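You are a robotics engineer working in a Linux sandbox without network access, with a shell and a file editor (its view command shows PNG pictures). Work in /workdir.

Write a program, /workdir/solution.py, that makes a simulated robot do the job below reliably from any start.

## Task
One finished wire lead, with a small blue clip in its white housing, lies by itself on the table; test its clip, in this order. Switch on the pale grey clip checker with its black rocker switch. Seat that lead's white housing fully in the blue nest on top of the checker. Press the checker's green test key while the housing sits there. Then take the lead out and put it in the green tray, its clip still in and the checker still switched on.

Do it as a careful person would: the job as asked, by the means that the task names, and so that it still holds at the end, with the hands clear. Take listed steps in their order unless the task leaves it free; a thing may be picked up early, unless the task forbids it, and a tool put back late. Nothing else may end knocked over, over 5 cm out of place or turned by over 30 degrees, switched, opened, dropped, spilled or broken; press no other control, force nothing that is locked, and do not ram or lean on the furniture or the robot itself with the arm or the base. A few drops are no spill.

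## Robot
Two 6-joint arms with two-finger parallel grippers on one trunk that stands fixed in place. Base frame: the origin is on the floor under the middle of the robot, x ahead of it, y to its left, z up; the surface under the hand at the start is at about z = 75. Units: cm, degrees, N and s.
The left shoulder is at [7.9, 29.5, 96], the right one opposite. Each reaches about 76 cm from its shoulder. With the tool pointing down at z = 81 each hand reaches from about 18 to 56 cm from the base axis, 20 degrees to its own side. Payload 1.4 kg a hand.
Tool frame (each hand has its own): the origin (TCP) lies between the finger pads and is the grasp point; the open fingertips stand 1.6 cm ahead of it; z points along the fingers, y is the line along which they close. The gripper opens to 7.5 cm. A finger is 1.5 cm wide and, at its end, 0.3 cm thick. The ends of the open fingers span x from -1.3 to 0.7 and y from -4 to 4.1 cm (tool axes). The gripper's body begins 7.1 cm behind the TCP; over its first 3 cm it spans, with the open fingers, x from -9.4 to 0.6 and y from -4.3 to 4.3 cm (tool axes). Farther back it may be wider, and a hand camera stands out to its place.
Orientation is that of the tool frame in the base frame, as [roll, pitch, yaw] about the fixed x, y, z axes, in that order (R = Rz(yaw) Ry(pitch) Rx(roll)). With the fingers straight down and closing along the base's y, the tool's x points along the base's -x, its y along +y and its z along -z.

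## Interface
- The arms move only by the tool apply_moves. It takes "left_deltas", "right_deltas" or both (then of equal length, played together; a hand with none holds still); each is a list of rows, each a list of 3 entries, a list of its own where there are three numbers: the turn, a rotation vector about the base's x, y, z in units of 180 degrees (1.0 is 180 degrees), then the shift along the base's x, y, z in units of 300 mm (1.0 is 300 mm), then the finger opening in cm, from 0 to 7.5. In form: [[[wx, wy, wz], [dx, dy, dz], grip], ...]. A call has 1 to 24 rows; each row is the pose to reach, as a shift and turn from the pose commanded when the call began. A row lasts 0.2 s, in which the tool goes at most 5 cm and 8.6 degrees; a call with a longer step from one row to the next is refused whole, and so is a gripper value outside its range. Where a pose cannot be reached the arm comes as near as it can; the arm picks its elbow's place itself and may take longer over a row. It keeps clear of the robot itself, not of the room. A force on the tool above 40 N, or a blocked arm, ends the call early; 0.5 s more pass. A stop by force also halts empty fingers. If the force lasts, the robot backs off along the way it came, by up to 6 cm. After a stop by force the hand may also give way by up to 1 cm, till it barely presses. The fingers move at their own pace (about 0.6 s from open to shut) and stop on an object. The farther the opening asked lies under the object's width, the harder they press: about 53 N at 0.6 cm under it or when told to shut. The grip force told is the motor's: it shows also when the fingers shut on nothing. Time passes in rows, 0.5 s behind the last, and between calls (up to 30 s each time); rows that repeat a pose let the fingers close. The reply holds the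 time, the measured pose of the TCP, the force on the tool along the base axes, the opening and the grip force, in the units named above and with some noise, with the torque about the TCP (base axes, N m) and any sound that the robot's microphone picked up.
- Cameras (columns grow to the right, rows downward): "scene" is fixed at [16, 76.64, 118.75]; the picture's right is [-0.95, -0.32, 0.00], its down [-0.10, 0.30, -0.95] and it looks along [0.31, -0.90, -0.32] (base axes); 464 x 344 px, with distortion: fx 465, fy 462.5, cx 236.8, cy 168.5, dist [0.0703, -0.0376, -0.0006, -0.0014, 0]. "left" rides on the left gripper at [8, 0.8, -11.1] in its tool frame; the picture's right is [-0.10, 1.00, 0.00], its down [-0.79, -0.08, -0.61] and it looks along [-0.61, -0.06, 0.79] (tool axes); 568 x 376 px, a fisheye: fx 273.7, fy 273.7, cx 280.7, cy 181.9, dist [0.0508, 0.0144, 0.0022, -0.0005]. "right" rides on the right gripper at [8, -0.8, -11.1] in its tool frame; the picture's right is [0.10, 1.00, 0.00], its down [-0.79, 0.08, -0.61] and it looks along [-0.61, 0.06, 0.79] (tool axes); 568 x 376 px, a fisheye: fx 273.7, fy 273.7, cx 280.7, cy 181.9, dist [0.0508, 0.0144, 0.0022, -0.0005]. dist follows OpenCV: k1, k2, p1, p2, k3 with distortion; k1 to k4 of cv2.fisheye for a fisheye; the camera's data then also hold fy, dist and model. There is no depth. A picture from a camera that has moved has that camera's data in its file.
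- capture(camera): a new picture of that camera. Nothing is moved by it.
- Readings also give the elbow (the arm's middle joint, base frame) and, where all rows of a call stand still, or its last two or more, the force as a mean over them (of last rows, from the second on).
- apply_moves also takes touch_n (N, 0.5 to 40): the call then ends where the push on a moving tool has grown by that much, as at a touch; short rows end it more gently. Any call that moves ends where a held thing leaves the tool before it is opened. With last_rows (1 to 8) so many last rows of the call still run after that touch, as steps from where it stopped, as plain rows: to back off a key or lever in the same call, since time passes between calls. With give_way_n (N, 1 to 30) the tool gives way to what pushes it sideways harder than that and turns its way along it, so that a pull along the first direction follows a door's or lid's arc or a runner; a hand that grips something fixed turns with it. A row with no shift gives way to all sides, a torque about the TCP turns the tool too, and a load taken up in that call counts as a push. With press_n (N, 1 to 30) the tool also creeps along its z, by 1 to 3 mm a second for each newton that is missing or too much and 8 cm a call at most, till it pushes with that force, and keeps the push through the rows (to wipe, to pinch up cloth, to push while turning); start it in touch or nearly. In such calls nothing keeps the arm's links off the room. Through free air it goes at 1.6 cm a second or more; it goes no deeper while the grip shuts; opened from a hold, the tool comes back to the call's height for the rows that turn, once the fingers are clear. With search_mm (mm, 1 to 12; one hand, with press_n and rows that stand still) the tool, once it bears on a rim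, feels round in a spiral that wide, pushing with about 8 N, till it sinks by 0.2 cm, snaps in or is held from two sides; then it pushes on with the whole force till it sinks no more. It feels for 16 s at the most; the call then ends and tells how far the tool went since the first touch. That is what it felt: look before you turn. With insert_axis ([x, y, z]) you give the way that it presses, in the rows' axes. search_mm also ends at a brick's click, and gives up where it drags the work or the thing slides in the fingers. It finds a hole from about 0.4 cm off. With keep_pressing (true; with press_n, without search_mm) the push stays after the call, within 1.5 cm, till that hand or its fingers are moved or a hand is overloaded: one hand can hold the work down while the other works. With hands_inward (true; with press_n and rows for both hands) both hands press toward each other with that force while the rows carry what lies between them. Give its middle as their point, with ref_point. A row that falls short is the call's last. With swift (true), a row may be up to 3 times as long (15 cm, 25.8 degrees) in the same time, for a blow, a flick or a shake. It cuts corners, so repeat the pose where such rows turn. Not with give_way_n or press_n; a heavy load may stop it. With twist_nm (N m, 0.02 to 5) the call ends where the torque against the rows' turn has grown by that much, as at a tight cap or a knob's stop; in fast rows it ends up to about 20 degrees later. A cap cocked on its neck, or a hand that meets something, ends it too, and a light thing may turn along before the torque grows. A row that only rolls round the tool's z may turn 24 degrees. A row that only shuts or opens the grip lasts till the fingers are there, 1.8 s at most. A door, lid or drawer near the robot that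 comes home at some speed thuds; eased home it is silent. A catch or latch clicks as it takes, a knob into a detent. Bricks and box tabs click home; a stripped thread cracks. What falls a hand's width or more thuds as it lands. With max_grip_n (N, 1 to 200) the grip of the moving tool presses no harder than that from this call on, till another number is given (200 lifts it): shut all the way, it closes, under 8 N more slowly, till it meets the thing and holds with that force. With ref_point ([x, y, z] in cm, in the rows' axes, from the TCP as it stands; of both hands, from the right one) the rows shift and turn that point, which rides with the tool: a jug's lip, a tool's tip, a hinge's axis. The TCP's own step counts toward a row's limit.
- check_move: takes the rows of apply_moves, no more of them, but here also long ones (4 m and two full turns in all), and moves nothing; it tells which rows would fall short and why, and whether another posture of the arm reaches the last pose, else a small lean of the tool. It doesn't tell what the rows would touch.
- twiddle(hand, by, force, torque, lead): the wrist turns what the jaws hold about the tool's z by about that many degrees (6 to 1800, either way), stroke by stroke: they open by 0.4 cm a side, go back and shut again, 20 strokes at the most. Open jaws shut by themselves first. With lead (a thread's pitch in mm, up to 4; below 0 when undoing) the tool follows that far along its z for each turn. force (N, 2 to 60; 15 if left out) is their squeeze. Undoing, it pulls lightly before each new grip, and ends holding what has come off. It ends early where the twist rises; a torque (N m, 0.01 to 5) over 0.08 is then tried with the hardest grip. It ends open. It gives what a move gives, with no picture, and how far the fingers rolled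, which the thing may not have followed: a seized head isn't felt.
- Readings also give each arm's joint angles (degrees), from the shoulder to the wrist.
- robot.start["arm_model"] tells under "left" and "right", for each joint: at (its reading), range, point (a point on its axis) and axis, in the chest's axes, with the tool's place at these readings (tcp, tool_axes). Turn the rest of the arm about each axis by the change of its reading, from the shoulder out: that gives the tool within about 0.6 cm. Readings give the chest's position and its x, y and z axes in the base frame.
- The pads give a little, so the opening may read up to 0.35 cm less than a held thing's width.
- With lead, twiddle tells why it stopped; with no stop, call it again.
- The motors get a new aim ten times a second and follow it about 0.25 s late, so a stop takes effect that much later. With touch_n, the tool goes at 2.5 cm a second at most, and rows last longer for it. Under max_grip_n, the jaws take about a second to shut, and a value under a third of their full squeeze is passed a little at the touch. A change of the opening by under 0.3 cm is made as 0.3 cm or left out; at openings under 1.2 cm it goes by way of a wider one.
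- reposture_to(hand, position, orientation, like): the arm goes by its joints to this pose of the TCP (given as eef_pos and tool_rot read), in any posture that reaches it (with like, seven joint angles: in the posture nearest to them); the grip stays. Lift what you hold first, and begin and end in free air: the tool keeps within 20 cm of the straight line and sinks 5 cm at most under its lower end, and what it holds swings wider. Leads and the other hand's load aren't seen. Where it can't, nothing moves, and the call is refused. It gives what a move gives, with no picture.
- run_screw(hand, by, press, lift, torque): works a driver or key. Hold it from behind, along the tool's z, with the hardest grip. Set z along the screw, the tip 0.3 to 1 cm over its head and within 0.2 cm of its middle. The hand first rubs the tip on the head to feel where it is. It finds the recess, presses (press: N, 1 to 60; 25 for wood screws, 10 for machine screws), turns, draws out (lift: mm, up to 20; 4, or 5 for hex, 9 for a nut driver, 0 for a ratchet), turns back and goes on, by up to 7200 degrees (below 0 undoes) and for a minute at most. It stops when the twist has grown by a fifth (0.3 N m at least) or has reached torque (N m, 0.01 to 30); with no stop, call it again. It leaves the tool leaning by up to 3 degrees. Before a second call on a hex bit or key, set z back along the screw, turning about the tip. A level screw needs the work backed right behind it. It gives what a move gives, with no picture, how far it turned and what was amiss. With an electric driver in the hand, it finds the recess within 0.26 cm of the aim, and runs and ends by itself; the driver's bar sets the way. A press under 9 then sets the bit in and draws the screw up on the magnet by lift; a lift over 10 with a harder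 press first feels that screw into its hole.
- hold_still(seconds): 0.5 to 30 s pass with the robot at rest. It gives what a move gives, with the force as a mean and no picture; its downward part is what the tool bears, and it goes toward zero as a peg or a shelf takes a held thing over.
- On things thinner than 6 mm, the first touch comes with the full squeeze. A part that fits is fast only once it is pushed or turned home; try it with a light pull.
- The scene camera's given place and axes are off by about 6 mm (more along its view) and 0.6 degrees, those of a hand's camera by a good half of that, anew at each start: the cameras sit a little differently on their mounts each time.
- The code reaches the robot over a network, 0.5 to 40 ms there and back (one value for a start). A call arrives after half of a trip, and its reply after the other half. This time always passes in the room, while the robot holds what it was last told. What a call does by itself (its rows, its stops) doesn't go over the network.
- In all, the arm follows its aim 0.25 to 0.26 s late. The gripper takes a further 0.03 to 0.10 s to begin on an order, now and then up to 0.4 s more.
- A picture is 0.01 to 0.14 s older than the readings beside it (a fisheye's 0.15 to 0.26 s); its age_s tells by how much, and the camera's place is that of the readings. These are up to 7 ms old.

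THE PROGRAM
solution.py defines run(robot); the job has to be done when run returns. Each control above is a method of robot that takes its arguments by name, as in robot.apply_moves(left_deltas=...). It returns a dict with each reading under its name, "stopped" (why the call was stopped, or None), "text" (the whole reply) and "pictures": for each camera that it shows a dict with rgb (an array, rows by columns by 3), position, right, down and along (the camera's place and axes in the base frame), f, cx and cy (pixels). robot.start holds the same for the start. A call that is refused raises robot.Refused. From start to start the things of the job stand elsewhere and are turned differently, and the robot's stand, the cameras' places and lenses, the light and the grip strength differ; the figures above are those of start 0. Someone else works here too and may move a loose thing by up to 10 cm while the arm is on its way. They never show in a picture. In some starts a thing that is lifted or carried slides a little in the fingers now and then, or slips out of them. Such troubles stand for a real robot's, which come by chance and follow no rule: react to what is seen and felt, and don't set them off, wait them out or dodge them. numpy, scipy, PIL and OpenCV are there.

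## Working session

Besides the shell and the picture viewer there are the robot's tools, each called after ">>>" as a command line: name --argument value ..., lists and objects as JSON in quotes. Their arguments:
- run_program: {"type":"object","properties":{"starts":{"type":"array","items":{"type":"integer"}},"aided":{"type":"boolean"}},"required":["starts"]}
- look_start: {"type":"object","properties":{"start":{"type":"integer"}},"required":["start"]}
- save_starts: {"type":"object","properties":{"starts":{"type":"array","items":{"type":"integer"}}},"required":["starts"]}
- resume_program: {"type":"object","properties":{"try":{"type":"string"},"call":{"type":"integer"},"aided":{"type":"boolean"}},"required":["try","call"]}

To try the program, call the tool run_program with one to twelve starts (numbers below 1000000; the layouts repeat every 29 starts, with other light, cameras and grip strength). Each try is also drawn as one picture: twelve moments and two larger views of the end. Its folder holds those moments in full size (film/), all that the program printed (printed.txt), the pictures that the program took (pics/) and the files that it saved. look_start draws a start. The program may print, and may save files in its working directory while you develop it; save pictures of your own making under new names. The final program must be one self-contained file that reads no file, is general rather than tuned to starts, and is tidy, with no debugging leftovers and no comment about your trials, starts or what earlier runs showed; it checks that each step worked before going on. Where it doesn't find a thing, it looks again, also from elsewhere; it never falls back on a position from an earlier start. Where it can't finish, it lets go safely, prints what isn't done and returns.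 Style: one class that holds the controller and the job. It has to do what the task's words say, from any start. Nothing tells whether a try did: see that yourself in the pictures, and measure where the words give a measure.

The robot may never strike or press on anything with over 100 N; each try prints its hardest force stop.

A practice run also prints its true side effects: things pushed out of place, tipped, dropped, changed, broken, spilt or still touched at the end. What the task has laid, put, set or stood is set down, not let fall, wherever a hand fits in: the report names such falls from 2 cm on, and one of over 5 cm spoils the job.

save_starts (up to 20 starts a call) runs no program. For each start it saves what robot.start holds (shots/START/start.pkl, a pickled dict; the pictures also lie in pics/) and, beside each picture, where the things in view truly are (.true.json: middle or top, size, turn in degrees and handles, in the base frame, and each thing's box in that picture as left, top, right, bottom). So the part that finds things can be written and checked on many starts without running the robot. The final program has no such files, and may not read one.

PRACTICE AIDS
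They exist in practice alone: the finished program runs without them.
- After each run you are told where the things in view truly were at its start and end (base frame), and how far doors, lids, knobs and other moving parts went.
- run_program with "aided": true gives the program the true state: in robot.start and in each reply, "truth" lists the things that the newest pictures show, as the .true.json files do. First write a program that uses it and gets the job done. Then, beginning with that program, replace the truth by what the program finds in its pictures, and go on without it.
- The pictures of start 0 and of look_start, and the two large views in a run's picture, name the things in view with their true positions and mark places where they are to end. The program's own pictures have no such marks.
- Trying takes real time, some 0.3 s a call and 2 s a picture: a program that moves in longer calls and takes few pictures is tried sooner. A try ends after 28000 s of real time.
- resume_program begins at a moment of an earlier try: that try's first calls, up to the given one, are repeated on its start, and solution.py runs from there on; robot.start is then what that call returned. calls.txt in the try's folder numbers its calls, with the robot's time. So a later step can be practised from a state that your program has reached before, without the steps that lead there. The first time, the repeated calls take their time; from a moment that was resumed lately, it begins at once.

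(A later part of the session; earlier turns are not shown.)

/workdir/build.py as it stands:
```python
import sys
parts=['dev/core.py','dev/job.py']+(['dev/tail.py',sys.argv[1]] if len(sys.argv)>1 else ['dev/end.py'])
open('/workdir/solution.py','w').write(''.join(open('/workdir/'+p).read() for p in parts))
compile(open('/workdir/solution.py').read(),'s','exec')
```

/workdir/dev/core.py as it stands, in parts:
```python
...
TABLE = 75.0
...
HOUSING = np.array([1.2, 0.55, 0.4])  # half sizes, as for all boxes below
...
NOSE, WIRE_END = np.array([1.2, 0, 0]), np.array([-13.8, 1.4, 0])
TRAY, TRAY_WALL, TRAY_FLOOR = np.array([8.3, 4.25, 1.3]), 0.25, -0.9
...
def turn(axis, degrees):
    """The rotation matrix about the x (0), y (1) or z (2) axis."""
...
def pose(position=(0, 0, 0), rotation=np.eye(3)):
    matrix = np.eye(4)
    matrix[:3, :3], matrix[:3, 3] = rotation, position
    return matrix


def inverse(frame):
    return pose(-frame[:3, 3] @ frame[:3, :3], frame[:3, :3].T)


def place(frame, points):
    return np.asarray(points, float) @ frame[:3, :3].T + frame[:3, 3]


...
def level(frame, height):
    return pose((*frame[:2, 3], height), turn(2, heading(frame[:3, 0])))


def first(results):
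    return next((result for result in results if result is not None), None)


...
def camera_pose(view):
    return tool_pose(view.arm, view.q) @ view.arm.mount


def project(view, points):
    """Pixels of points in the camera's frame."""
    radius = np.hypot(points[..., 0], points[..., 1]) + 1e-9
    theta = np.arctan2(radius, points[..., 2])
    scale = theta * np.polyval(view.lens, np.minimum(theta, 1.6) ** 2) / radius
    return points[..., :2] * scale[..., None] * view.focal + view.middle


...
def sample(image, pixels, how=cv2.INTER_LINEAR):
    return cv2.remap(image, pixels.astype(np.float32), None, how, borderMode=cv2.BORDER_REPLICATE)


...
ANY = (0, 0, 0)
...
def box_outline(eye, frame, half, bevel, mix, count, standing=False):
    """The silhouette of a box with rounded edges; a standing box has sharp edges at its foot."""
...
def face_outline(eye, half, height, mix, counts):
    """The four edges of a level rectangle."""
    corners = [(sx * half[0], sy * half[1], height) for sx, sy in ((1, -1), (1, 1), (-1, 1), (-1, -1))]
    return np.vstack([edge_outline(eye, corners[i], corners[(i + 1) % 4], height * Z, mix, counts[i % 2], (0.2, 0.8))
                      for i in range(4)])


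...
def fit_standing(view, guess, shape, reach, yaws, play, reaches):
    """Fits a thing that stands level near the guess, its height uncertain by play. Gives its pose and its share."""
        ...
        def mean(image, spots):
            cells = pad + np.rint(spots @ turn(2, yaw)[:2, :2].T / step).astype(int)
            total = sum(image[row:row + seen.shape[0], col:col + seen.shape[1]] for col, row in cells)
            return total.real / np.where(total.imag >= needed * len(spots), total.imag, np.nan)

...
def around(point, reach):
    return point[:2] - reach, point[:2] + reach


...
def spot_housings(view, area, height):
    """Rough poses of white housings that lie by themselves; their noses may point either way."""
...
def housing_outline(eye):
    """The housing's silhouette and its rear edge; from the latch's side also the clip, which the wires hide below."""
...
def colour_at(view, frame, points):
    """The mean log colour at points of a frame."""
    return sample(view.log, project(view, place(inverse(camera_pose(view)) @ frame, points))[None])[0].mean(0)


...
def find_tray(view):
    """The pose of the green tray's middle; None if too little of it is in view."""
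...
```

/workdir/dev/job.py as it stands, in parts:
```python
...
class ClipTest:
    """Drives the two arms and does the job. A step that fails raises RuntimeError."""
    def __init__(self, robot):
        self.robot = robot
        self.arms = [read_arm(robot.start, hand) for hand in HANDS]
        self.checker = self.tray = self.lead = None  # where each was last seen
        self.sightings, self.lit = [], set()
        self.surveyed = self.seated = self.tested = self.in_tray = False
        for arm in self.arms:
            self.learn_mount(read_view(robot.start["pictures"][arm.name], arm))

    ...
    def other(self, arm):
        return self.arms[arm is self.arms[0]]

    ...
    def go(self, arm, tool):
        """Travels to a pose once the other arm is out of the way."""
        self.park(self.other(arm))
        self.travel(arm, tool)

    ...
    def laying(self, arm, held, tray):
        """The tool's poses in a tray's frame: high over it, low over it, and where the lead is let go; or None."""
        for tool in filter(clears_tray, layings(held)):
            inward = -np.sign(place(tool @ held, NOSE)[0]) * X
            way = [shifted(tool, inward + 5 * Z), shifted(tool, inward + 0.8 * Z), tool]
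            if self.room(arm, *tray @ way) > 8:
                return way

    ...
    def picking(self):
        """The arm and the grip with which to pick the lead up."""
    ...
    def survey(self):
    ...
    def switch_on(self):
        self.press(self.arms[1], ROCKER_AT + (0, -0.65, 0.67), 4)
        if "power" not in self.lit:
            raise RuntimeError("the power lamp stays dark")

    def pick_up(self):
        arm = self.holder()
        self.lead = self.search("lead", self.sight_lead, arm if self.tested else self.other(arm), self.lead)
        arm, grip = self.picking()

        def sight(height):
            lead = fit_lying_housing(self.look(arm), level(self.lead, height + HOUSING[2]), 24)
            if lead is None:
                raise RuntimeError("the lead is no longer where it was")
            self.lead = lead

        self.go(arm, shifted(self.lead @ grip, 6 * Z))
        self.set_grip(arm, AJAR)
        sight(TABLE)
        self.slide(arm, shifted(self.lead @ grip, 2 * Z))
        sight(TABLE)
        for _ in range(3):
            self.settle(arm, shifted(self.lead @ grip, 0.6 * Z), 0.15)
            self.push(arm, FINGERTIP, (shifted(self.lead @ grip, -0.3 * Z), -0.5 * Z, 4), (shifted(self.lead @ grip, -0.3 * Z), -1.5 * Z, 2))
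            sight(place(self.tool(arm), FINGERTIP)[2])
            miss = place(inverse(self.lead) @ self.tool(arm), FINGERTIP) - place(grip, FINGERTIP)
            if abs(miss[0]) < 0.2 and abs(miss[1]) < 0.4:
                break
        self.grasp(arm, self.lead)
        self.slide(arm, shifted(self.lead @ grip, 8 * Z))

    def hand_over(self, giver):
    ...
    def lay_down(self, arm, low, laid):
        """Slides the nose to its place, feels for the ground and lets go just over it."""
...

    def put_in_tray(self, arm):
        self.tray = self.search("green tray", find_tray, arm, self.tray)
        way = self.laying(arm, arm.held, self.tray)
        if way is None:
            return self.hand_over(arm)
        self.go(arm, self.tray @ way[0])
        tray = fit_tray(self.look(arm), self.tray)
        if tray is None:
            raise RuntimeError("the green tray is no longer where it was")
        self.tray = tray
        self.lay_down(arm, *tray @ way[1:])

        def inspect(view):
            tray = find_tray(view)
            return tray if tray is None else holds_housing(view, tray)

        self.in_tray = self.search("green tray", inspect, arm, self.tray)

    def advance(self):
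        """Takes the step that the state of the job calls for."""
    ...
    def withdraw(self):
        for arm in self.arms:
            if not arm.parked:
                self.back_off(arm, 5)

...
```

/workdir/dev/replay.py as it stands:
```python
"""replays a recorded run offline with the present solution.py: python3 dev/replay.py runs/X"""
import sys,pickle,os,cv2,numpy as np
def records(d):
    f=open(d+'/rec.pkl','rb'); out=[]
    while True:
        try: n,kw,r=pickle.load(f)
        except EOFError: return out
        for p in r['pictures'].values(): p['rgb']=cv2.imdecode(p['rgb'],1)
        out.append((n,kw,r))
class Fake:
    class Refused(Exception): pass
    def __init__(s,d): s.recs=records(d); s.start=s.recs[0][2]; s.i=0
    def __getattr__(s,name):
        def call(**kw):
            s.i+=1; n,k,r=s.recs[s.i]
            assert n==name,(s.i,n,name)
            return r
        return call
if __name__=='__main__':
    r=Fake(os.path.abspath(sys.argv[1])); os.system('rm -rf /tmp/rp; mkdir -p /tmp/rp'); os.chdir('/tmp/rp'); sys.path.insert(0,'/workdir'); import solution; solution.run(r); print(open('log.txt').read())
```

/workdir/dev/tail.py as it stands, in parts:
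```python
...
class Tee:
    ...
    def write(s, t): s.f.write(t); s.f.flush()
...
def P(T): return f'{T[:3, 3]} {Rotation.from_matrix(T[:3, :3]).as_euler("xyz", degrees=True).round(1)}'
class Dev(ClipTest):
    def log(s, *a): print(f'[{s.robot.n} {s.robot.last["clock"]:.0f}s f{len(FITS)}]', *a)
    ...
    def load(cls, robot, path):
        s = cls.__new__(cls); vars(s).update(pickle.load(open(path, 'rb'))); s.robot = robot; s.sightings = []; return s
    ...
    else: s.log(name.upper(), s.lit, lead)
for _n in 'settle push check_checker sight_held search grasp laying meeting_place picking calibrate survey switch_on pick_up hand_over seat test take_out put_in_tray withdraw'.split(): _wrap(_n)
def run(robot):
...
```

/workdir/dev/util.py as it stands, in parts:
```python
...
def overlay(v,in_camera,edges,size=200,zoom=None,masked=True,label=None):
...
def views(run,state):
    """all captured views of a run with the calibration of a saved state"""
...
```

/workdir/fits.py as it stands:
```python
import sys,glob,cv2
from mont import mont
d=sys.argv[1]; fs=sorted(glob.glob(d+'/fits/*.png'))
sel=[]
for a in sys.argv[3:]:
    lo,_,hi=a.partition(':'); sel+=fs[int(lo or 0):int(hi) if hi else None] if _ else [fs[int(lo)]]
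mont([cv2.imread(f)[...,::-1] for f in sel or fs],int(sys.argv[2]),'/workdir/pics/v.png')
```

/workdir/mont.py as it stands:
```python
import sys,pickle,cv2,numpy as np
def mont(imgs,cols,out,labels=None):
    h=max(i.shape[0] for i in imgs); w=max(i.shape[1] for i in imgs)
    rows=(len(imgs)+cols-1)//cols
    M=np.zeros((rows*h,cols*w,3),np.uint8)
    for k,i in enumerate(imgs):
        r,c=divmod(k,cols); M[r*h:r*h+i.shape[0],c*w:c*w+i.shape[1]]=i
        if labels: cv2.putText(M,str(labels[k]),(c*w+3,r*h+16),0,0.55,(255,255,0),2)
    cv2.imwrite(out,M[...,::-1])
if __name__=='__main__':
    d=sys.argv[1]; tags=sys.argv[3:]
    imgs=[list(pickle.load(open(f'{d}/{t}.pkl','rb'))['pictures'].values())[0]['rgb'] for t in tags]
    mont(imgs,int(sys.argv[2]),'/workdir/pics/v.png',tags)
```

View /workdir/pics/v.png

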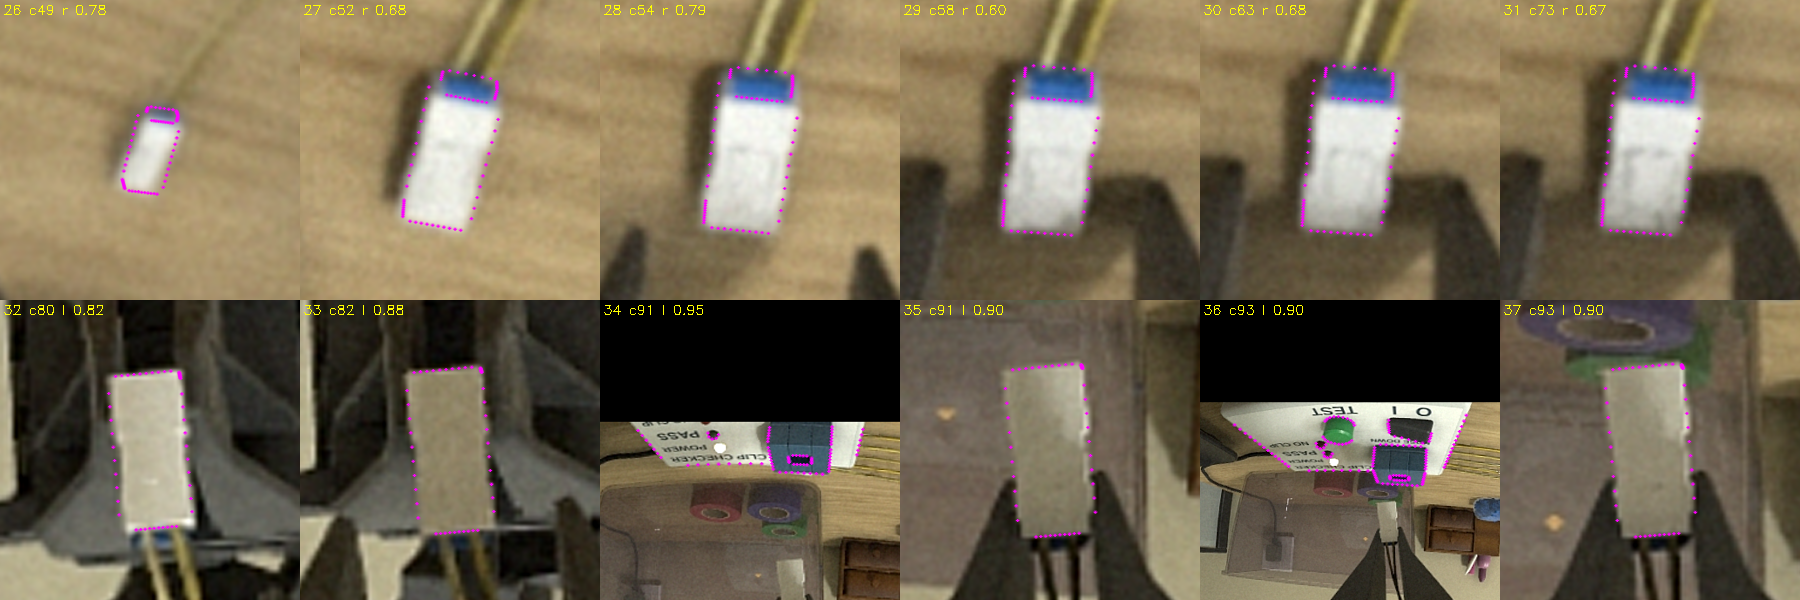

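```bash
cd /workdir && cp dev/job.py dev/job_v2.py && cp dev/core.py dev/core_v2.py && python3 - <<'E'
j=open('dev/job.py').read()
j=j.replace('''    def put_in_tray(self, arm):
''','''    def set_aside(self, arm):
        """Lays the lead back on the table where it was first found."""
        way = self.laying(arm, arm.held, self.free_place)
        if way is None:
            raise RuntimeError("there is no place to lay the lead")
        self.go(arm, self.free_place @ way[0])
        self.lay_down(arm, *self.free_place @ way[1:])

    def put_in_tray(self, arm):
''')
j=j.replace('''        arm, grip = self.picking()

''','''        if self.free_place is None:
            self.free_place = level(self.lead @ pose((NOSE + WIRE_END) / 2), TABLE - TRAY_FLOOR)
        arm, grip = self.picking()

''')
j=j.replace("self.checker = self.tray = self.lead = None  # where each was last seen","self.checker = self.tray = self.lead = None  # where each was last seen\n        self.free_place = None")
open('dev/job.py','w').write(j)
t=open('dev/tail.py').read()
t=t.replace("put_in_tray withdraw'","put_in_tray set_aside withdraw'")
open('dev/tail.py','w').write(t)
E
cat > dev/e9.py <<'E'
def experiment(robot):
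    global fit_lying_housing
    j = Dev(robot); j.survey(); j.switch_on(); j.pick_up()
    g = first(a for a in j.arms if a.held is not None); j.hand_over(g); h = j.other(g)
    j.set_aside(h); j.log('laid', P(j.lead))
    known = level(j.lead, TABLE + 0.4)
    def fit_lying_housing(view, guess, reach, yaws=range(-20, 21, 5)):
        if guess[:3, 0] @ known[:3, 0] < 0: guess = guess @ pose(rotation=turn(2, 180))
        if np.linalg.norm(guess[:3, 3] - known[:3, 3]) > 4: return None
        housing, share = fit_standing(view, guess, lambda eye: box_outline(eye, np.eye(4), HOUSING, 0.02, ANY, 10), reach, range(-20, 21, 5), 0.05, (3, 2, 1.5))
        j.log('   lying', P(housing), share)
        return housing
    def press(arm, spot, force):
        ClipTest.press(j, arm, spot, force); j.log('LAMPS', j.lit)
    j.press = press
    for _ in range(5):
        try: j.advance()
        except RuntimeError as e: print('Trying again:', e); j.withdraw()
        if j.tested: break
E
python3 build.py dev/e9.py
```

```text
(no output)
```

>>> run_program --starts '[2,27,28]' --aided true

```text
start 2: the program ran to its end; ended at 167 s after 81 calls; force stops 0; side effects: none; picture: runs/021_start2/film.png
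truly, at the start (base frame, cm): checker power switch middle [58.8, 0.3, 79.1], turned to -12.0 degrees (shut -12.0, open 12.0); finished wire lead middle [39.2, -8.0, 75.4], turned -90.0 degrees; checker nest top [62.7, -0.3, 79.4], turned -90.0 degrees; checker test key middle [58.8, -3.5, 79.4], slid to -0.0 (shut 0.0, open 0.3); pass tray middle [47.1, 14.4, 76.3], turned 27.0 degrees; rework tray middle [50.3, -7.7, 76.3], turned -90.0 degrees; parts scale tare button middle [48.9, -31.4, 76.9], slid to -0.0 (shut 0.0, open 0.2); flexible wire lead middle [57.5, 31.0, 78.3], turned 122.0 degrees; parts scale middle [57.5, -25.9, 75.9], turned -90.0 degrees; flexible wire lead middle [60.1, 31.0, 77.5], turned 135.0 degrees; banded lead hank middle [61.1, 34.2, 76.9], turned -90.0 degrees; clip checker middle [61.5, -3.5, 77.8], turned -90.0 degrees; flexible wire lead middle [54.1, 43.6, 75.4], turned 80.0 degrees
truly, at the end (base frame, cm): checker power switch middle [58.8, 0.3, 79.1], turned to 12.0 degrees (shut -12.0, open 12.0); finished wire lead middle [38.1, -5.5, 75.5], turned 109.0 degrees; checker nest top [62.7, -0.3, 79.4], turned -90.0 degrees; checker test key middle [58.8, -3.5, 79.4], slid to -0.0 (shut 0.0, open 0.3); pass tray middle [47.1, 14.4, 76.3], turned 27.0 degrees; rework tray middle [50.3, -7.7, 76.3], turned -90.0 degrees; clip checker middle [61.5, -3.5, 77.8], turned -90.0 degrees; parts scale tare button middle [48.9, -31.4, 76.9], slid to -0.0 (shut 0.0, open 0.2); parts scale middle [57.5, -25.9, 75.9], turned -90.0 degrees; flexible wire lead middle [67.8, -1.2, 75.4], turned -178.0 degrees; flexible wire lead middle [69.1, -1.8, 75.4], turned 179.0 degrees; flexible wire lead middle [70.4, -2.4, 75.4], turned 177.0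 degrees; flexible wire lead middle [71.7, -3.0, 75.4], turned 175.0 degrees; flexible wire lead middle [73.1, -1.2, 75.4], turned 173.0 degrees; flexible wire lead middle [57.5, 31.0, 78.3], turned 122.0 degrees; flexible wire lead middle [60.1, 31.0, 77.5], turned 135.0 degrees
truly, parts that move: checker power switch turns from -12 (shut) to 12 (open) degrees: -12 at the start, -12 to 12 on the way, 12 at the end; checker test key slides from 0 (shut) to 3 (open) mm: -0 at the start, -0 to -0 on the way, -0 at the end; parts scale tare button slides from 0 (shut) to 2 (open) mm: -0 at the start, -0 to -0 on the way, -0 at the end
.py", line 1195, in advance
    s.save(f'{s.robot.n + s.base:03d}', quiet=True); return super().advance()
    ~~~~~~^^^^^^^^^^^^^^^^^^^^^^^^^^^^^^^^^^^^^^^^^
  File "solution.py", line 1201, in save
    pickle.dump(st, open(f'state_{tag}.pkl', 'wb')); quiet or s.log('SAVED', tag)
    ~~~~~~~~~~~^^^^^^^^^^^^^^^^^^^^^^^^^^^^^^^^^^^^
AttributeError: Can't get local object 'experiment.<locals>.press'

start 27: the program ran to its end; ended at 154 s after 81 calls; force stops 0; side effects: none; picture: runs/021_start27/film.png
truly, at the start (base frame, cm): checker power switch middle [63.8, 0.3, 79.1], turned to -12.0 degrees (shut -12.0, open 12.0); finished wire lead middle [44.2, -8.0, 75.4], turned -90.0 degrees; checker nest top [67.7, -0.3, 79.4], turned -90.0 degrees; checker test key middle [63.8, -3.5, 79.4], slid to -0.0 (shut 0.0, open 0.3); pass tray middle [53.8, 16.5, 76.3], turned 39.0 degrees; rework tray middle [55.3, -7.7, 76.3], turned -90.0 degrees; parts scale tare button middle [53.9, -31.4, 76.9], slid to -0.0 (shut 0.0, open 0.2); parts scale middle [62.5, -25.9, 75.9], turned -90.0 degrees; flexible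 wire lead middle [62.5, 30.9, 78.3], turned 122.0 degrees; banded lead hank middle [66.1, 34.2, 76.9], turned -90.0 degrees; clip checker middle [66.5, -3.5, 77.8], turned -90.0 degrees; flexible wire lead middle [65.1, 31.0, 77.5], turned 135.0 degrees
truly, at the end (base frame, cm): checker power switch middle [63.8, 0.3, 79.1], turned to 12.0 degrees (shut -12.0, open 12.0); finished wire lead middle [43.7, -6.0, 75.5], turned 105.0 degrees; checker nest top [67.7, -0.3, 79.4], turned -90.0 degrees; checker test key middle [63.8, -3.5, 79.4], slid to -0.0 (shut 0.0, open 0.3); pass tray middle [53.8, 16.5, 76.3], turned 39.0 degrees; rework tray middle [55.3, -7.7, 76.3], turned -90.0 degrees; clip checker middle [66.5, -3.5, 77.8], turned -90.0 degrees; parts scale tare button middle [53.9, -31.4, 76.9], slid to -0.0 (shut 0.0, open 0.2); parts scale middle [62.5, -25.9, 75.9], turned -90.0 degrees; flexible wire lead middle [72.8, -1.2, 75.4], turned -178.0 degrees; flexible wire lead middle [74.1, -1.8, 75.4], turned 179.0 degrees; flexible wire lead middle [75.4, -2.4, 75.4], turned 177.0 degrees; flexible wire lead middle [76.7, -3.0, 75.4], turned 175.0 degrees; flexible wire lead middle [78.1, -1.2, 75.4], turned 173.0 degrees; flexible wire lead middle [62.5, 30.9, 78.3], turned 122.0 degrees; flexible wire lead middle [65.1, 31.0, 77.5], turned 135.0 degrees
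truly, parts that move: checker power switch turns from -12 (shut) to 12 (open) degrees: -12 at the start, -12 to 12 on the way, 12 at the end; checker test key slides from 0 (shut) to 3 (open) mm: -0 at the start, -0 to -0 on the way, -0 at the end; parts scale tare button slides from 0 (shut) to 2 (open) mm: -0 at the start, -0 to -0 on the way, -0 at the end
.py", line 1195, in advance
    s.save(f'{s.robot.n + s.base:03d}', quiet=True); return super().advance()
    ~~~~~~^^^^^^^^^^^^^^^^^^^^^^^^^^^^^^^^^^^^^^^^^
  File "solution.py", line 1201, in save
    pickle.dump(st, open(f'state_{tag}.pkl', 'wb')); quiet or s.log('SAVED', tag)
    ~~~~~~~~~~~^^^^^^^^^^^^^^^^^^^^^^^^^^^^^^^^^^^^
AttributeError: Can't get local object 'experiment.<locals>.press'

start 28: the program ran to its end; ended at 148 s after 77 calls; force stops 0; side effects: none; picture: runs/021_start28/film.png
truly, at the start (base frame, cm): checker power switch middle [58.8, 0.3, 79.1], turned to -12.0 degrees (shut -12.0, open 12.0); finished wire lead middle [39.2, -8.0, 75.4], turned -90.0 degrees; checker nest top [62.7, -0.3, 79.4], turned -90.0 degrees; checker test key middle [58.8, -3.5, 79.4], slid to -0.0 (shut 0.0, open 0.3); pass tray middle [53.7, 9.0, 76.3], turned -2.0 degrees; rework tray middle [50.3, -7.7, 76.3], turned -90.0 degrees; parts scale tare button middle [48.9, -31.4, 76.9], slid to -0.0 (shut 0.0, open 0.2); parts scale middle [57.5, -25.9, 75.9], turned -90.0 degrees; clip checker middle [61.5, -3.5, 77.8], turned -90.0 degrees; flexible wire lead middle [57.5, 31.0, 78.3], turned 122.0 degrees
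truly, at the end (base frame, cm): checker power switch middle [58.8, 0.3, 79.1], turned to 12.0 degrees (shut -12.0, open 12.0); finished wire lead middle [38.7, -5.5, 75.5], turned 105.0 degrees; checker nest top [62.7, -0.3, 79.4], turned -90.0 degrees; checker test key middle [58.8, -3.5, 79.4], slid to -0.0 (shut 0.0, open 0.3); pass tray middle [53.7, 9.0, 76.3], turned -2.0 degrees; rework tray middle [50.3, -7.7, 76.3], turned -90.0 degrees; clip checker middle [61.5, -3.5, 77.8], turned -90.0 degrees; parts scale tare button middle [48.9, -31.4, 76.9], slid to -0.0 (shut 0.0, open 0.2); parts scale middle [57.5, -25.9, 75.9], turned -90.0 degrees; flexible wire lead middle [67.8, -1.2, 75.4], turned -178.0 degrees; flexible wire lead middle [69.1, -1.8, 75.4], turned 179.0 degrees; flexible wire lead middle [70.4, -2.4, 75.4], turned 177.0 degrees; flexible wire lead middle [71.7, -3.0, 75.4], turned 175.0 degrees; flexible wire lead middle [73.1, -1.2, 75.4], turned 173.0 degrees; flexible wire lead middle [57.5, 31.0, 78.3], turned 122.0 degrees; flexible wire lead middle [60.1, 31.0, 77.5], turned 135.0 degrees
truly, parts that move: checker power switch turns from -12 (shut) to 12 (open) degrees: -12 at the start, -12 to 12 on the way, 12 at the end; checker test key slides from 0 (shut) to 3 (open) mm: -0 at the start, -0 to -0 on the way, -0 at the end; parts scale tare button slides from 0 (shut) to 2 (open) mm: -0 at the start, -0 to -0 on the way, -0 at the end
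.py", line 1195, in advance
    s.save(f'{s.robot.n + s.base:03d}', quiet=True); return super().advance()
    ~~~~~~^^^^^^^^^^^^^^^^^^^^^^^^^^^^^^^^^^^^^^^^^
  File "solution.py", line 1201, in save
    pickle.dump(st, open(f'state_{tag}.pkl', 'wb')); quiet or s.log('SAVED', tag)
    ~~~~~~~~~~~^^^^^^^^^^^^^^^^^^^^^^^^^^^^^^^^^^^^
AttributeError: Can't get local object 'experiment.<locals>.press'
```

```bash
cd /workdir && python3 - <<'E'
e=open('dev/e9.py').read()
e=e.replace("""    def press(arm, spot, force):
        ClipTest.press(j, arm, spot, force); j.log('LAMPS', j.lit)
    j.press = press
""","""    def press(s, arm, spot, force):
        ClipTest.press(s, arm, spot, force); s.log('LAMPS', s.lit)
    Dev.press = press
""").replace("range(5)","range(4)")
open('dev/e9.py','w').write(e)
E
python3 build.py dev/e9.py; tail -9 runs/021_start2/log.txt | head -3; grep -h "laid\|SET_ASIDE" runs/021_*/log.txt
```

```text
         ~~~~~~~~~^^
  File "solution.py", line 1195, in advance
    s.save(f'{s.robot.n + s.base:03d}', quiet=True); return super().advance()
[81 167s f33] SET_ASIDE {'power'} ([38.1, -5.5, 75.5], 109.0, 90, None)
[81 167s f33] laid [36.72 -6.52 76.29] [179.9   5.   17.9]
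[81 154s f33] SET_ASIDE {'power'} ([43.7, -6.0, 75.5], 105.0, 90, None)
[81 154s f33] laid [43.12 -5.42 76.01] [179.1   4.4  16.6]
[77 148s f30] SET_ASIDE {'power'} ([38.7, -5.5, 75.5], 105.0, 90, None)
[77 148s f30] laid [37.88 -5.89 76.43] [180.    4.5  15.5]
```

>>> run_program --starts '[2,28]' --aided true

```text
start 2: the program ran to its end; ended at 256 s after 143 calls; force stops 0; side effects: lead done is still touched; picture: runs/022_start2/film.png
truly, at the start (base frame, cm): checker power switch middle [58.8, 0.3, 79.1], turned to -12.0 degrees (shut -12.0, open 12.0); finished wire lead middle [39.2, -8.0, 75.4], turned -90.0 degrees; checker nest top [62.7, -0.3, 79.4], turned -90.0 degrees; checker test key middle [58.8, -3.5, 79.4], slid to -0.0 (shut 0.0, open 0.3); pass tray middle [47.1, 14.4, 76.3], turned 27.0 degrees; rework tray middle [50.3, -7.7, 76.3], turned -90.0 degrees; parts scale tare button middle [48.9, -31.4, 76.9], slid to -0.0 (shut 0.0, open 0.2); flexible wire lead middle [57.5, 31.0, 78.3], turned 122.0 degrees; parts scale middle [57.5, -25.9, 75.9], turned -90.0 degrees; flexible wire lead middle [60.1, 31.0, 77.5], turned 135.0 degrees; banded lead hank middle [61.1, 34.2, 76.9], turned -90.0 degrees; clip checker middle [61.5, -3.5, 77.8], turned -90.0 degrees; flexible wire lead middle [54.1, 43.6, 75.4], turned 80.0 degrees
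truly, at the end (base frame, cm): checker power switch middle [58.8, 0.3, 79.1], turned to 12.0 degrees (shut -12.0, open 12.0); finished wire lead middle [58.3, 0.1, 85.4], turned 90.0 degrees; checker nest top [62.7, -0.3, 79.4], turned -90.0 degrees; checker test key middle [58.8, -3.5, 79.4], slid to -0.0 (shut 0.0, open 0.3); pass tray middle [47.1, 14.4, 76.3], turned 27.0 degrees; retainer clip middle [58.2, 0.1, 86.4], turned 90.0 degrees; clip checker middle [61.5, -3.5, 77.8], turned -90.0 degrees; flexible wire lead middle [67.8, -1.2, 75.4], turned -178.0 degrees; rework tray middle [50.3, -7.7, 76.3], turned -90.0 degrees; flexible wire lead middle [69.1, -1.8, 75.4], turned 179.0 degrees; flexible wire lead middle [70.4, -2.4, 75.4], turned 177.0 degrees; flexible wire lead middle [71.7, -3.0, 75.4], turned 175.0 degrees; flexible wire lead middle [73.1, -1.2, 75.4], turned 173.0 degrees; insulating tape roll middle [80.0, -4.0, 76.3], turned -90.0 degrees; insulating tape roll middle [80.5, -10.7, 76.3], turned -90.0 degrees; parts scale middle [57.5, -25.9, 75.9], turned -90.0 degrees
truly, parts that move: checker power switch turns from -12 (shut) to 12 (open) degrees: -12 at the start, -12 to 12 on the way, 12 at the end; checker test key slides from 0 (shut) to 3 (open) mm: -0 at the start, -0 to -0 on the way, -0 at the end; parts scale tare button slides from 0 (shut) to 2 (open) mm: -0 at the start, -0 to -0 on the way, -0 at the end

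start 28: the program ran to its end; ended at 242 s after 141 calls; force stops 0; side effects: lead done is still touched; picture: runs/022_start28/film.png
truly, at the start (base frame, cm): checker power switch middle [58.8, 0.3, 79.1], turned to -12.0 degrees (shut -12.0, open 12.0); finished wire lead middle [39.2, -8.0, 75.4], turned -90.0 degrees; checker nest top [62.7, -0.3, 79.4], turned -90.0 degrees; checker test key middle [58.8, -3.5, 79.4], slid to -0.0 (shut 0.0, open 0.3); pass tray middle [53.7, 9.0, 76.3], turned -2.0 degrees; rework tray middle [50.3, -7.7, 76.3], turned -90.0 degrees; parts scale tare button middle [48.9, -31.4, 76.9], slid to -0.0 (shut 0.0, open 0.2); parts scale middle [57.5, -25.9, 75.9], turned -90.0 degrees; clip checker middle [61.5, -3.5, 77.8], turned -90.0 degrees; flexible wire lead middle [57.5, 31.0, 78.3], turned 122.0 degrees
truly, at the end (base frame, cm): checker power switch middle [58.8, 0.3, 79.1], turned to 12.0 degrees (shut -12.0, open 12.0); finished wire lead middle [58.6, 0.0, 85.3], turned 91.0 degrees; checker nest top [62.7, -0.3, 79.4], turned -90.0 degrees; checker test key middle [58.8, -3.5, 79.4], slid to -0.0 (shut 0.0, open 0.3); pass tray middle [53.7, 9.0, 76.3], turned -2.0 degrees; retainer clip middle [58.5, 0.0, 86.2], turned 91.0 degrees; clip checker middle [61.5, -3.5, 77.8], turned -90.0 degrees; flexible wire lead middle [67.8, -1.2, 75.4], turned -178.0 degrees; rework tray middle [50.3, -7.7, 76.3], turned -90.0 degrees; flexible wire lead middle [69.1, -1.8, 75.4], turned 179.0 degrees; flexible wire lead middle [70.4, -2.4, 75.4], turned 177.0 degrees; flexible wire lead middle [71.7, -3.0, 75.4], turned 175.0 degrees; flexible wire lead middle [73.1, -1.2, 75.4], turned 173.0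 degrees; insulating tape roll middle [80.0, -4.0, 76.3], turned -90.0 degrees; insulating tape roll middle [80.5, -10.7, 76.3], turned -90.0 degrees; parts scale middle [57.5, -25.9, 75.9], turned -90.0 degrees
truly, parts that move: checker power switch turns from -12 (shut) to 12 (open) degrees: -12 at the start, -12 to 12 on the way, 12 at the end; checker test key slides from 0 (shut) to 3 (open) mm: -0 at the start, -0 to -0 on the way, -0 at the end; parts scale tare button slides from 0 (shut) to 2 (open) mm: -0 at the start, -0 to -0 on the way, -0 at the end
```

```bash
cd /workdir && awk '/SET_ASIDE/,0' runs/022_start2/log.txt | grep -v "checker \[" | cut -c1-135; awk '/SET_ASIDE/,0' runs/022_start28/log.txt | grep "pushed\|Try" | cut -c1-135; python3 fits.py runs/022_start2 6 33:39
```

```text
[83 163s f29] SET_ASIDE {'power'} ([38.4, -5.5, 75.5], 103.0, 90, None)
[83 163s f29] laid [37.1  -6.22 76.17] [-179.5    4.9   12.3]
[87 174s f30]    lying [37.01 -6.17 75.4 ] [ 0.   0.  11.7] 0.8333333333333334
[87 174s f30]   found lead [37.01 -6.17 75.4 ] [ 0.   0.  11.7]
[87 174s f30]   picking right [0.62 0.   1.28] [180.  10. 180.]
[89 176s f31]    lying [37.21 -6.29 75.38] [ 0.   0.  12.9] 0.8833333333333333
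[91 178s f32]    lying [37.23 -6.23 75.39] [ 0.   0.  13.8] 0.6833333333333333
[93 180s f32]   settled [-0.11 -0.02 -0.08]
[94 182s f32]   pushed [37.51 -5.97 75.05] [-1.4, -1.3, 6.2]
[95 182s f33]    lying [36.89 -6.16 75.42] [ 0.   0.  14.7] 0.55
[101 187s f33]   settled [0.06 0.02 0.02]
[102 189s f33]   pushed [37.19 -5.97 75.04] [0.2, -0.8, 5.4]
[103 189s f34]    lying [36.98 -6.09 75.45] [ 0.   0.  14.4] 0.55
[104 190s f34]   grasped right 0.94 [ 0.23  0.   -0.41] ([38.3, -5.4, 75.5], 107.0, 89, None)
[105 193s f34] PICK_UP {'power'} ([38.2, -5.5, 83.1], 106.0, 88, None)
[105 193s f34]   meeting_place [36.  0. 91.] [-20.  70. -90.]
[110 206s f35]   held [ 0.13 -0.31  0.46  0.59  0.05  0.03] ([36.8, 0.7, 90.5], 21.0, 20, None)
[112 208s f36]   held [-0.03  0.01  0.04  0.4   0.04  0.21] ([36.8, 0.7, 90.5], 21.0, 20, None)
[114 210s f36]   settled [0.09 0.   0.02]
[115 211s f36]   grasped left 0.94 [-0.37  0.    0.28] ([36.8, 0.7, 90.5], 21.0, 20, None)
[117 215s f36] HAND_OVER {'power'} ([36.8, 0.7, 90.5], 21.0, 20, None)
[120 224s f38]   held [ 0.03  0.   -0.    0.05  0.08  0.21] ([60.5, -0.2, 88.2], 91.0, 12, None)
[122 226s f40]   held [-0.   -0.01  0.04  0.22  0.02  0.22] ([61.5, -0.4, 83.6], 91.0, 11, None)
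[124 228s f40]   settled [-0.03 -0.05  0.1 ]
[125 230s f40]   pushed [ 0.45 -0.17 -0.17] [-6.3, 3.4, 2.5]
[126 233s f40]   pushed [ 0.47  0.04 -0.28] [0.2, -2.6, 4.5]
[127 235s f40]   pushed [0.39 0.05 1.55] [0.7, 0.1, -0.2]
Trying again: the housing did not enter the nest
[128 237s f40] WITHDRAW {'power'} ([58.3, 0.2, 85.4], 90.0, 1, None)
[130 239s f42]   held [ 0.01 -0.   -0.03  0.06  0.04  0.14] ([60.3, -0.2, 87.9], 91.0, 11, None)
[132 241s f44]   held [-0.   -0.    0.01  0.27  0.03  0.28] ([61.8, -0.3, 83.9], 91.0, 11, None)
[139 246s f44]   settled [-0.04 -0.07  0.02]
[140 249s f44]   pushed [ 0.37 -0.22 -0.15] [-6.5, 4.0, 2.2]
[141 252s f44]   pushed [ 0.43  0.08 -0.3 ] [-1.3, -0.8, 5.0]
[142 254s f44]   pushed [0.35 0.04 1.66] [1.1, -0.6, 0.5]
Trying again: the housing did not enter the nest
[143 256s f44] WITHDRAW {'power'} ([58.3, 0.1, 85.4], 90.0, 1, None)
real time 509
[95 171s f34]   pushed [38.86 -5.39 75.24] [0.6, 0.7, 6.6]
[99 175s f35]   pushed [38.6  -5.44 75.27] [0.0, 0.1, 5.4]
[125 218s f42]   pushed [ 0.42 -0.17 -0.13] [-4.7, 3.1, 1.4]
[126 221s f42]   pushed [ 0.37  0.01 -0.29] [-0.1, -1.8, 4.9]
[127 223s f42]   pushed [ 0.26 -0.06  1.52] [-0.6, 0.1, 0.3]
Trying again: the housing did not enter the nest
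[138 236s f46]   pushed [ 0.47 -0.33  0.17] [-8.2, 4.2, 2.6]
[139 238s f46]   pushed [0.44 0.02 0.01] [-1.9, -1.5, 4.9]
[140 240s f46]   pushed [0.35 0.   1.59] [-1.9, 1.7, 0.3]
Trying again: the housing did not enter the nest
```

View /workdir/pics/v.png

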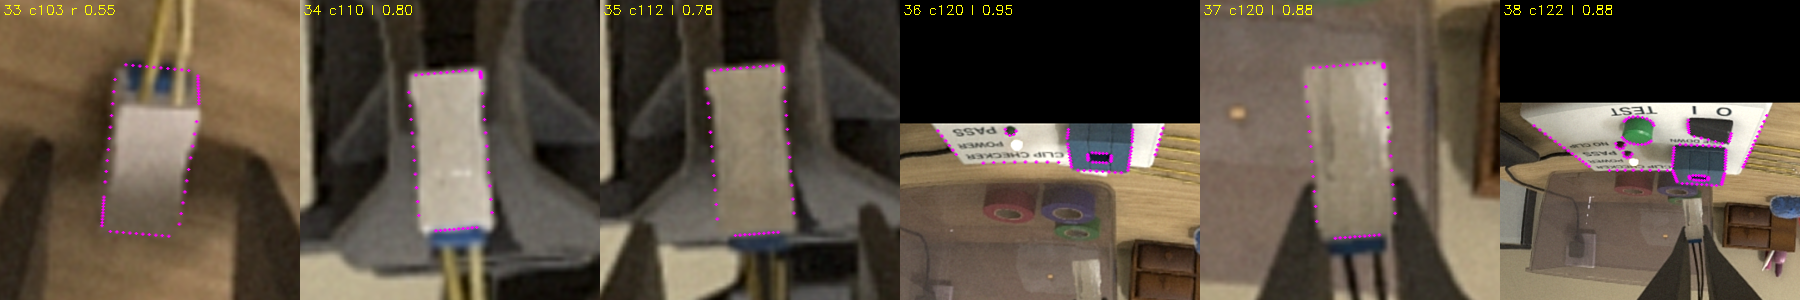

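```bash
cd /workdir; cat dev/util.py; cat > dev/mkset.py <<'E'
"""builds /tmp/lying.pkl: (kind, run, call, view, guess) for lying housings"""
import sys,glob,re,pickle; sys.path.insert(0,'/workdir/dev')
from util import *
out=[]
for d in sorted(glob.glob('/workdir/runs/01[89]_*')+glob.glob('/workdir/runs/02[02]_*')):
    log=open(d+'/log.txt').read().splitlines(); st,V=views(d,sorted(glob.glob(d+'/state_*'))[-1])
    k=0
    for i,l in enumerate(log):
        m=re.match(r'\[(\d+) .*found lead \[(.*?)\] \[(.*?)\]',l)
        if m:
            c=int(m[1]); g=pose(np.array(m[2].split(),float),turn(2,float(m[3].split()[2])))
            end=next(int(x[1:].split()[0]) for x in log[i:] if 'grasped' in x)
            for call in V:
                if c<=call<end: out.append((('down' if k else 'up')+('_far' if call==c else '_near'),d.split('/')[-1],call,V[call],g))
            k+=1
    if log[-2].endswith('True'):
        v=V[max(V)]; t=find_tray(v)
        if t is not None: out.append(('tray',d.split('/')[-1],max(V),v,t))
pickle.dump(out,open('/tmp/lying.pkl','wb')); print(len(out))
E
python3 dev/mkset.py
```

```text
import sys,pickle,json,glob,time; sys.path[:0]=['/workdir','/workdir/dev']
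from core import *
from mont import mont
np.set_printoptions(precision=2,suppress=True,linewidth=220)
def pview(r,h,start):
    arm=read_arm(start,h); arm.q=backward(arm,read_tool(r,h)); arm.opening=r[h+'_gripper_width']
    return read_view(r['pictures'][h],arm)
def rgb(v): return (v.linear**(1/2.2)*255).clip(0,255).astype(np.uint8)
def overlay(v,in_camera,edges,size=200,zoom=None,masked=True,label=None):
    e,p,n=draw_outline(v,in_camera,edges,masked)
    if not len(p): return cv2.resize(rgb(v),(size*2,size*2))
    c=(p.min(0)+p.max(0))/2; w=max((p.max(0)-p.min(0)).max()*1.2+10,40); z=zoom or 2*size/w
    M=np.array([[z,0,size-c[0]*z],[0,z,size-c[1]*z]])
    o=cv2.warpAffine(((v.linear/np.percentile(v.linear,99.5)).clip(0,1)**(1/2.4)*255).astype(np.uint8),M,(2*size,2*size),flags=cv2.INTER_CUBIC)
    for a in p*z+M[:,2]: cv2.circle(o,tuple((a*16).astype(int)),20,(255,0,255),-1,cv2.LINE_AA,4)
    if label: cv2.putText(o,label,(3,14),0,0.45,(255,255,0),1)
    return o
from replay import records
import copy
def views(run,state):
    """all captured views of a run with the calibration of a saved state"""
    st=pickle.load(open(state,'rb')); arms={a.name:a for a in st['arms']}; out={}; last={}
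    for i,(n,kw,r) in enumerate(records(run)):
        if 'left_eef_pos' in r: last=r
        if n=='capture':
            h=kw['camera']; a=arms[h]; a.q=read_joints(a,last); a.opening=last[h+'_gripper_width']
            v=read_view(r['pictures'][h],a); v.truth={t['name']:t for t in r.get('truth') or []}; v.reply=last; v.tools={k:tool_pose(b,read_joints(b,last)) for k,b in arms.items()}; out[i]=v
    return st,out
def P(T): return f'{T[:3, 3]} {Rotation.from_matrix(T[:3, :3]).as_euler("xyz", degrees=True).round(1)}'
198
```

```bash
cd /workdir && cat > dev/t_lying.py <<'E'
import sys; sys.path.insert(0,'/workdir/dev')
from util import *
from multiprocessing import Pool
S=pickle.load(open('/tmp/lying.pkl','rb'))
def blue(view,h,xs):
    pts=np.array([[(x,y,0.2) for x in xs] for y in np.linspace(-.3,.3,7)])
    c=sample(view.log,project(view,place(inverse(camera_pose(view))@h,pts)))@(-1,0,1)
    return c.max(1)-colour_at(view,h,[(0,y,.2) for y in(-.2,0,.2)])@(-1,0,1)
def one(s):
    kind,run,call,v,g=s
    if kind=='tray':
        sp=list(spot_housings(v,around(g[:3,3],10),TABLE+1))
        if not sp: return kind,run,call,None
        sp=level(sp[0],TABLE+.8); rel=inverse(g)@sp
        g=sp if rel[0,3]*rel[0,0]>0 else sp@pose(rotation=turn(2,180))
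    r=[]
    for end in (0,180):
        h,share=fit_standing(v,g@pose(rotation=turn(2,end)),housing_outline,24 if 'near' in kind else 5,range(-20,21,5),0.05,(3,2,1.5))
        b=blue(v,h,(-1.3,-1.45,-1.6,-1.75)); r.append((share,b.max(),b.min(),b.mean(),h))
    return kind,run,call,r,overlay(v,inverse(camera_pose(v))@r[0][4],housing_outline(inverse(inverse(camera_pose(v))@r[0][4])[:3,3]),75,label=kind+run[-6:])
R=Pool(8).map(one,S)
for kind in ('up_far','up_near','down_far','down_near','tray'):
    rr=[r for r in R if r[0]==kind]; ok=[r for r in rr if r[3]]
    A=np.array([[x[:4] for x in r[3]] for r in ok])
    print(kind,len(rr),len(ok)); 
    for q in (0,10,50,90,100): print('   ',q,np.percentile(A[:,0],q,axis=0),np.percentile(A[:,1],q,axis=0),np.percentile(A[:,0]-A[:,1],q,axis=0))
mont([r[4] for r in R if r[3] and (r[0].startswith('down') or r[0]=='tray')][:36],12,'/workdir/pics/v.png')
E
python3 dev/t_lying.py
```

```text
up_far 36 36
    0 [ 0.54  0.47 -0.01  0.38] [ 0.3  -0.38 -0.44 -0.4 ] [-0.12  0.68  0.36  0.59]
    10 [0.58 0.54 0.18 0.42] [ 0.39 -0.27 -0.34 -0.29] [-0.    0.73  0.44  0.63]
    50 [0.69 0.72 0.27 0.55] [ 0.5  -0.18 -0.26 -0.2 ] [0.2  0.9  0.53 0.76]
    90 [0.8  0.86 0.4  0.69] [ 0.63 -0.1  -0.18 -0.14] [0.34 1.07 0.66 0.91]
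    100 [0.99 0.95 0.42 0.72] [ 0.68 -0.07 -0.15 -0.11] [0.42 1.17 0.76 1.01]
up_near 119 119
    0 [0.49 1.71 1.08 1.65] [ 0.27 -0.97 -1.02 -0.99] [ 0.06 -1.29 -1.08 -1.25]
    10 [0.62 2.14 1.38 1.95] [ 0.35 -0.93 -0.97 -0.95] [0.19 2.14 1.44 2.08]
    50 [0.72 2.53 1.84 2.38] [ 0.43 -0.85 -0.89 -0.87] [0.28 3.38 2.7  3.24]
    90 [0.84 2.73 2.28 2.58] [ 0.55 -0.06 -0.1  -0.08] [0.39 3.6  3.16 3.47]
    100 [0.96 2.83 2.42 2.67] [0.61 3.48 2.62 3.24] [0.49 3.73 3.29 3.61]
down_far 2 2
    0 [ 0.56 -0.1  -0.27 -0.15] [ 0.42 -0.89 -0.91 -0.9 ] [-0.03  0.28  0.05  0.2 ]
    10 [ 0.59 -0.08 -0.26 -0.13] [ 0.44 -0.82 -0.84 -0.83] [0.02 0.33 0.11 0.26]
    50 [ 0.72 -0.   -0.23 -0.08] [ 0.5  -0.54 -0.58 -0.55] [0.22 0.54 0.35 0.48]
    90 [ 0.86  0.08 -0.2  -0.02] [ 0.57 -0.26 -0.31 -0.28] [0.42 0.74 0.58 0.7 ]
    100 [ 0.89  0.1  -0.19 -0.01] [ 0.59 -0.19 -0.24 -0.21] [0.47 0.79 0.64 0.75]
down_near 8 8
    0 [ 0.44  0.18 -1.11 -0.23] [ 0.38 -0.89 -0.9  -0.9 ] [-0.09  0.69 -0.78 -0.18]
    10 [ 0.46  0.47 -0.92 -0.21] [ 0.39 -0.85 -0.87 -0.86] [-0.08  0.86 -0.57 -0.04]
    50 [ 0.53  0.94 -0.76  0.  ] [ 0.49 -0.65 -0.68 -0.66] [ 0.09  1.57 -0.13  0.66]
    90 [ 0.62  1.35 -0.47  0.07] [ 0.57 -0.   -0.05 -0.02] [0.15 1.96 0.42 0.8 ]
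    100 [ 0.67  1.44 -0.42  0.11] [ 0.63  0.02 -0.04 -0.02] [0.2  1.98 0.44 0.96]
tray 33 33
    0 [ 0.31 -0.1  -0.33 -0.27] [ 0.19  0.01 -0.41 -0.1 ] [-0.21 -0.28 -0.48 -0.43]
    10 [ 0.43  0.13 -0.21  0.02] [0.36 0.05 0.   0.02] [-0.09 -0.07 -0.31 -0.18]
    50 [0.51 0.27 0.06 0.13] [0.5  0.18 0.14 0.16] [ 0.02  0.08 -0.03  0.05]
    90 [0.76 0.61 0.35 0.41] [0.68 0.27 0.21 0.24] [0.29 0.48 0.35 0.32]
    100 [0.93 0.83 0.57 0.75] [0.92 0.36 0.33 0.34] [0.54 0.67 0.45 0.54]
```

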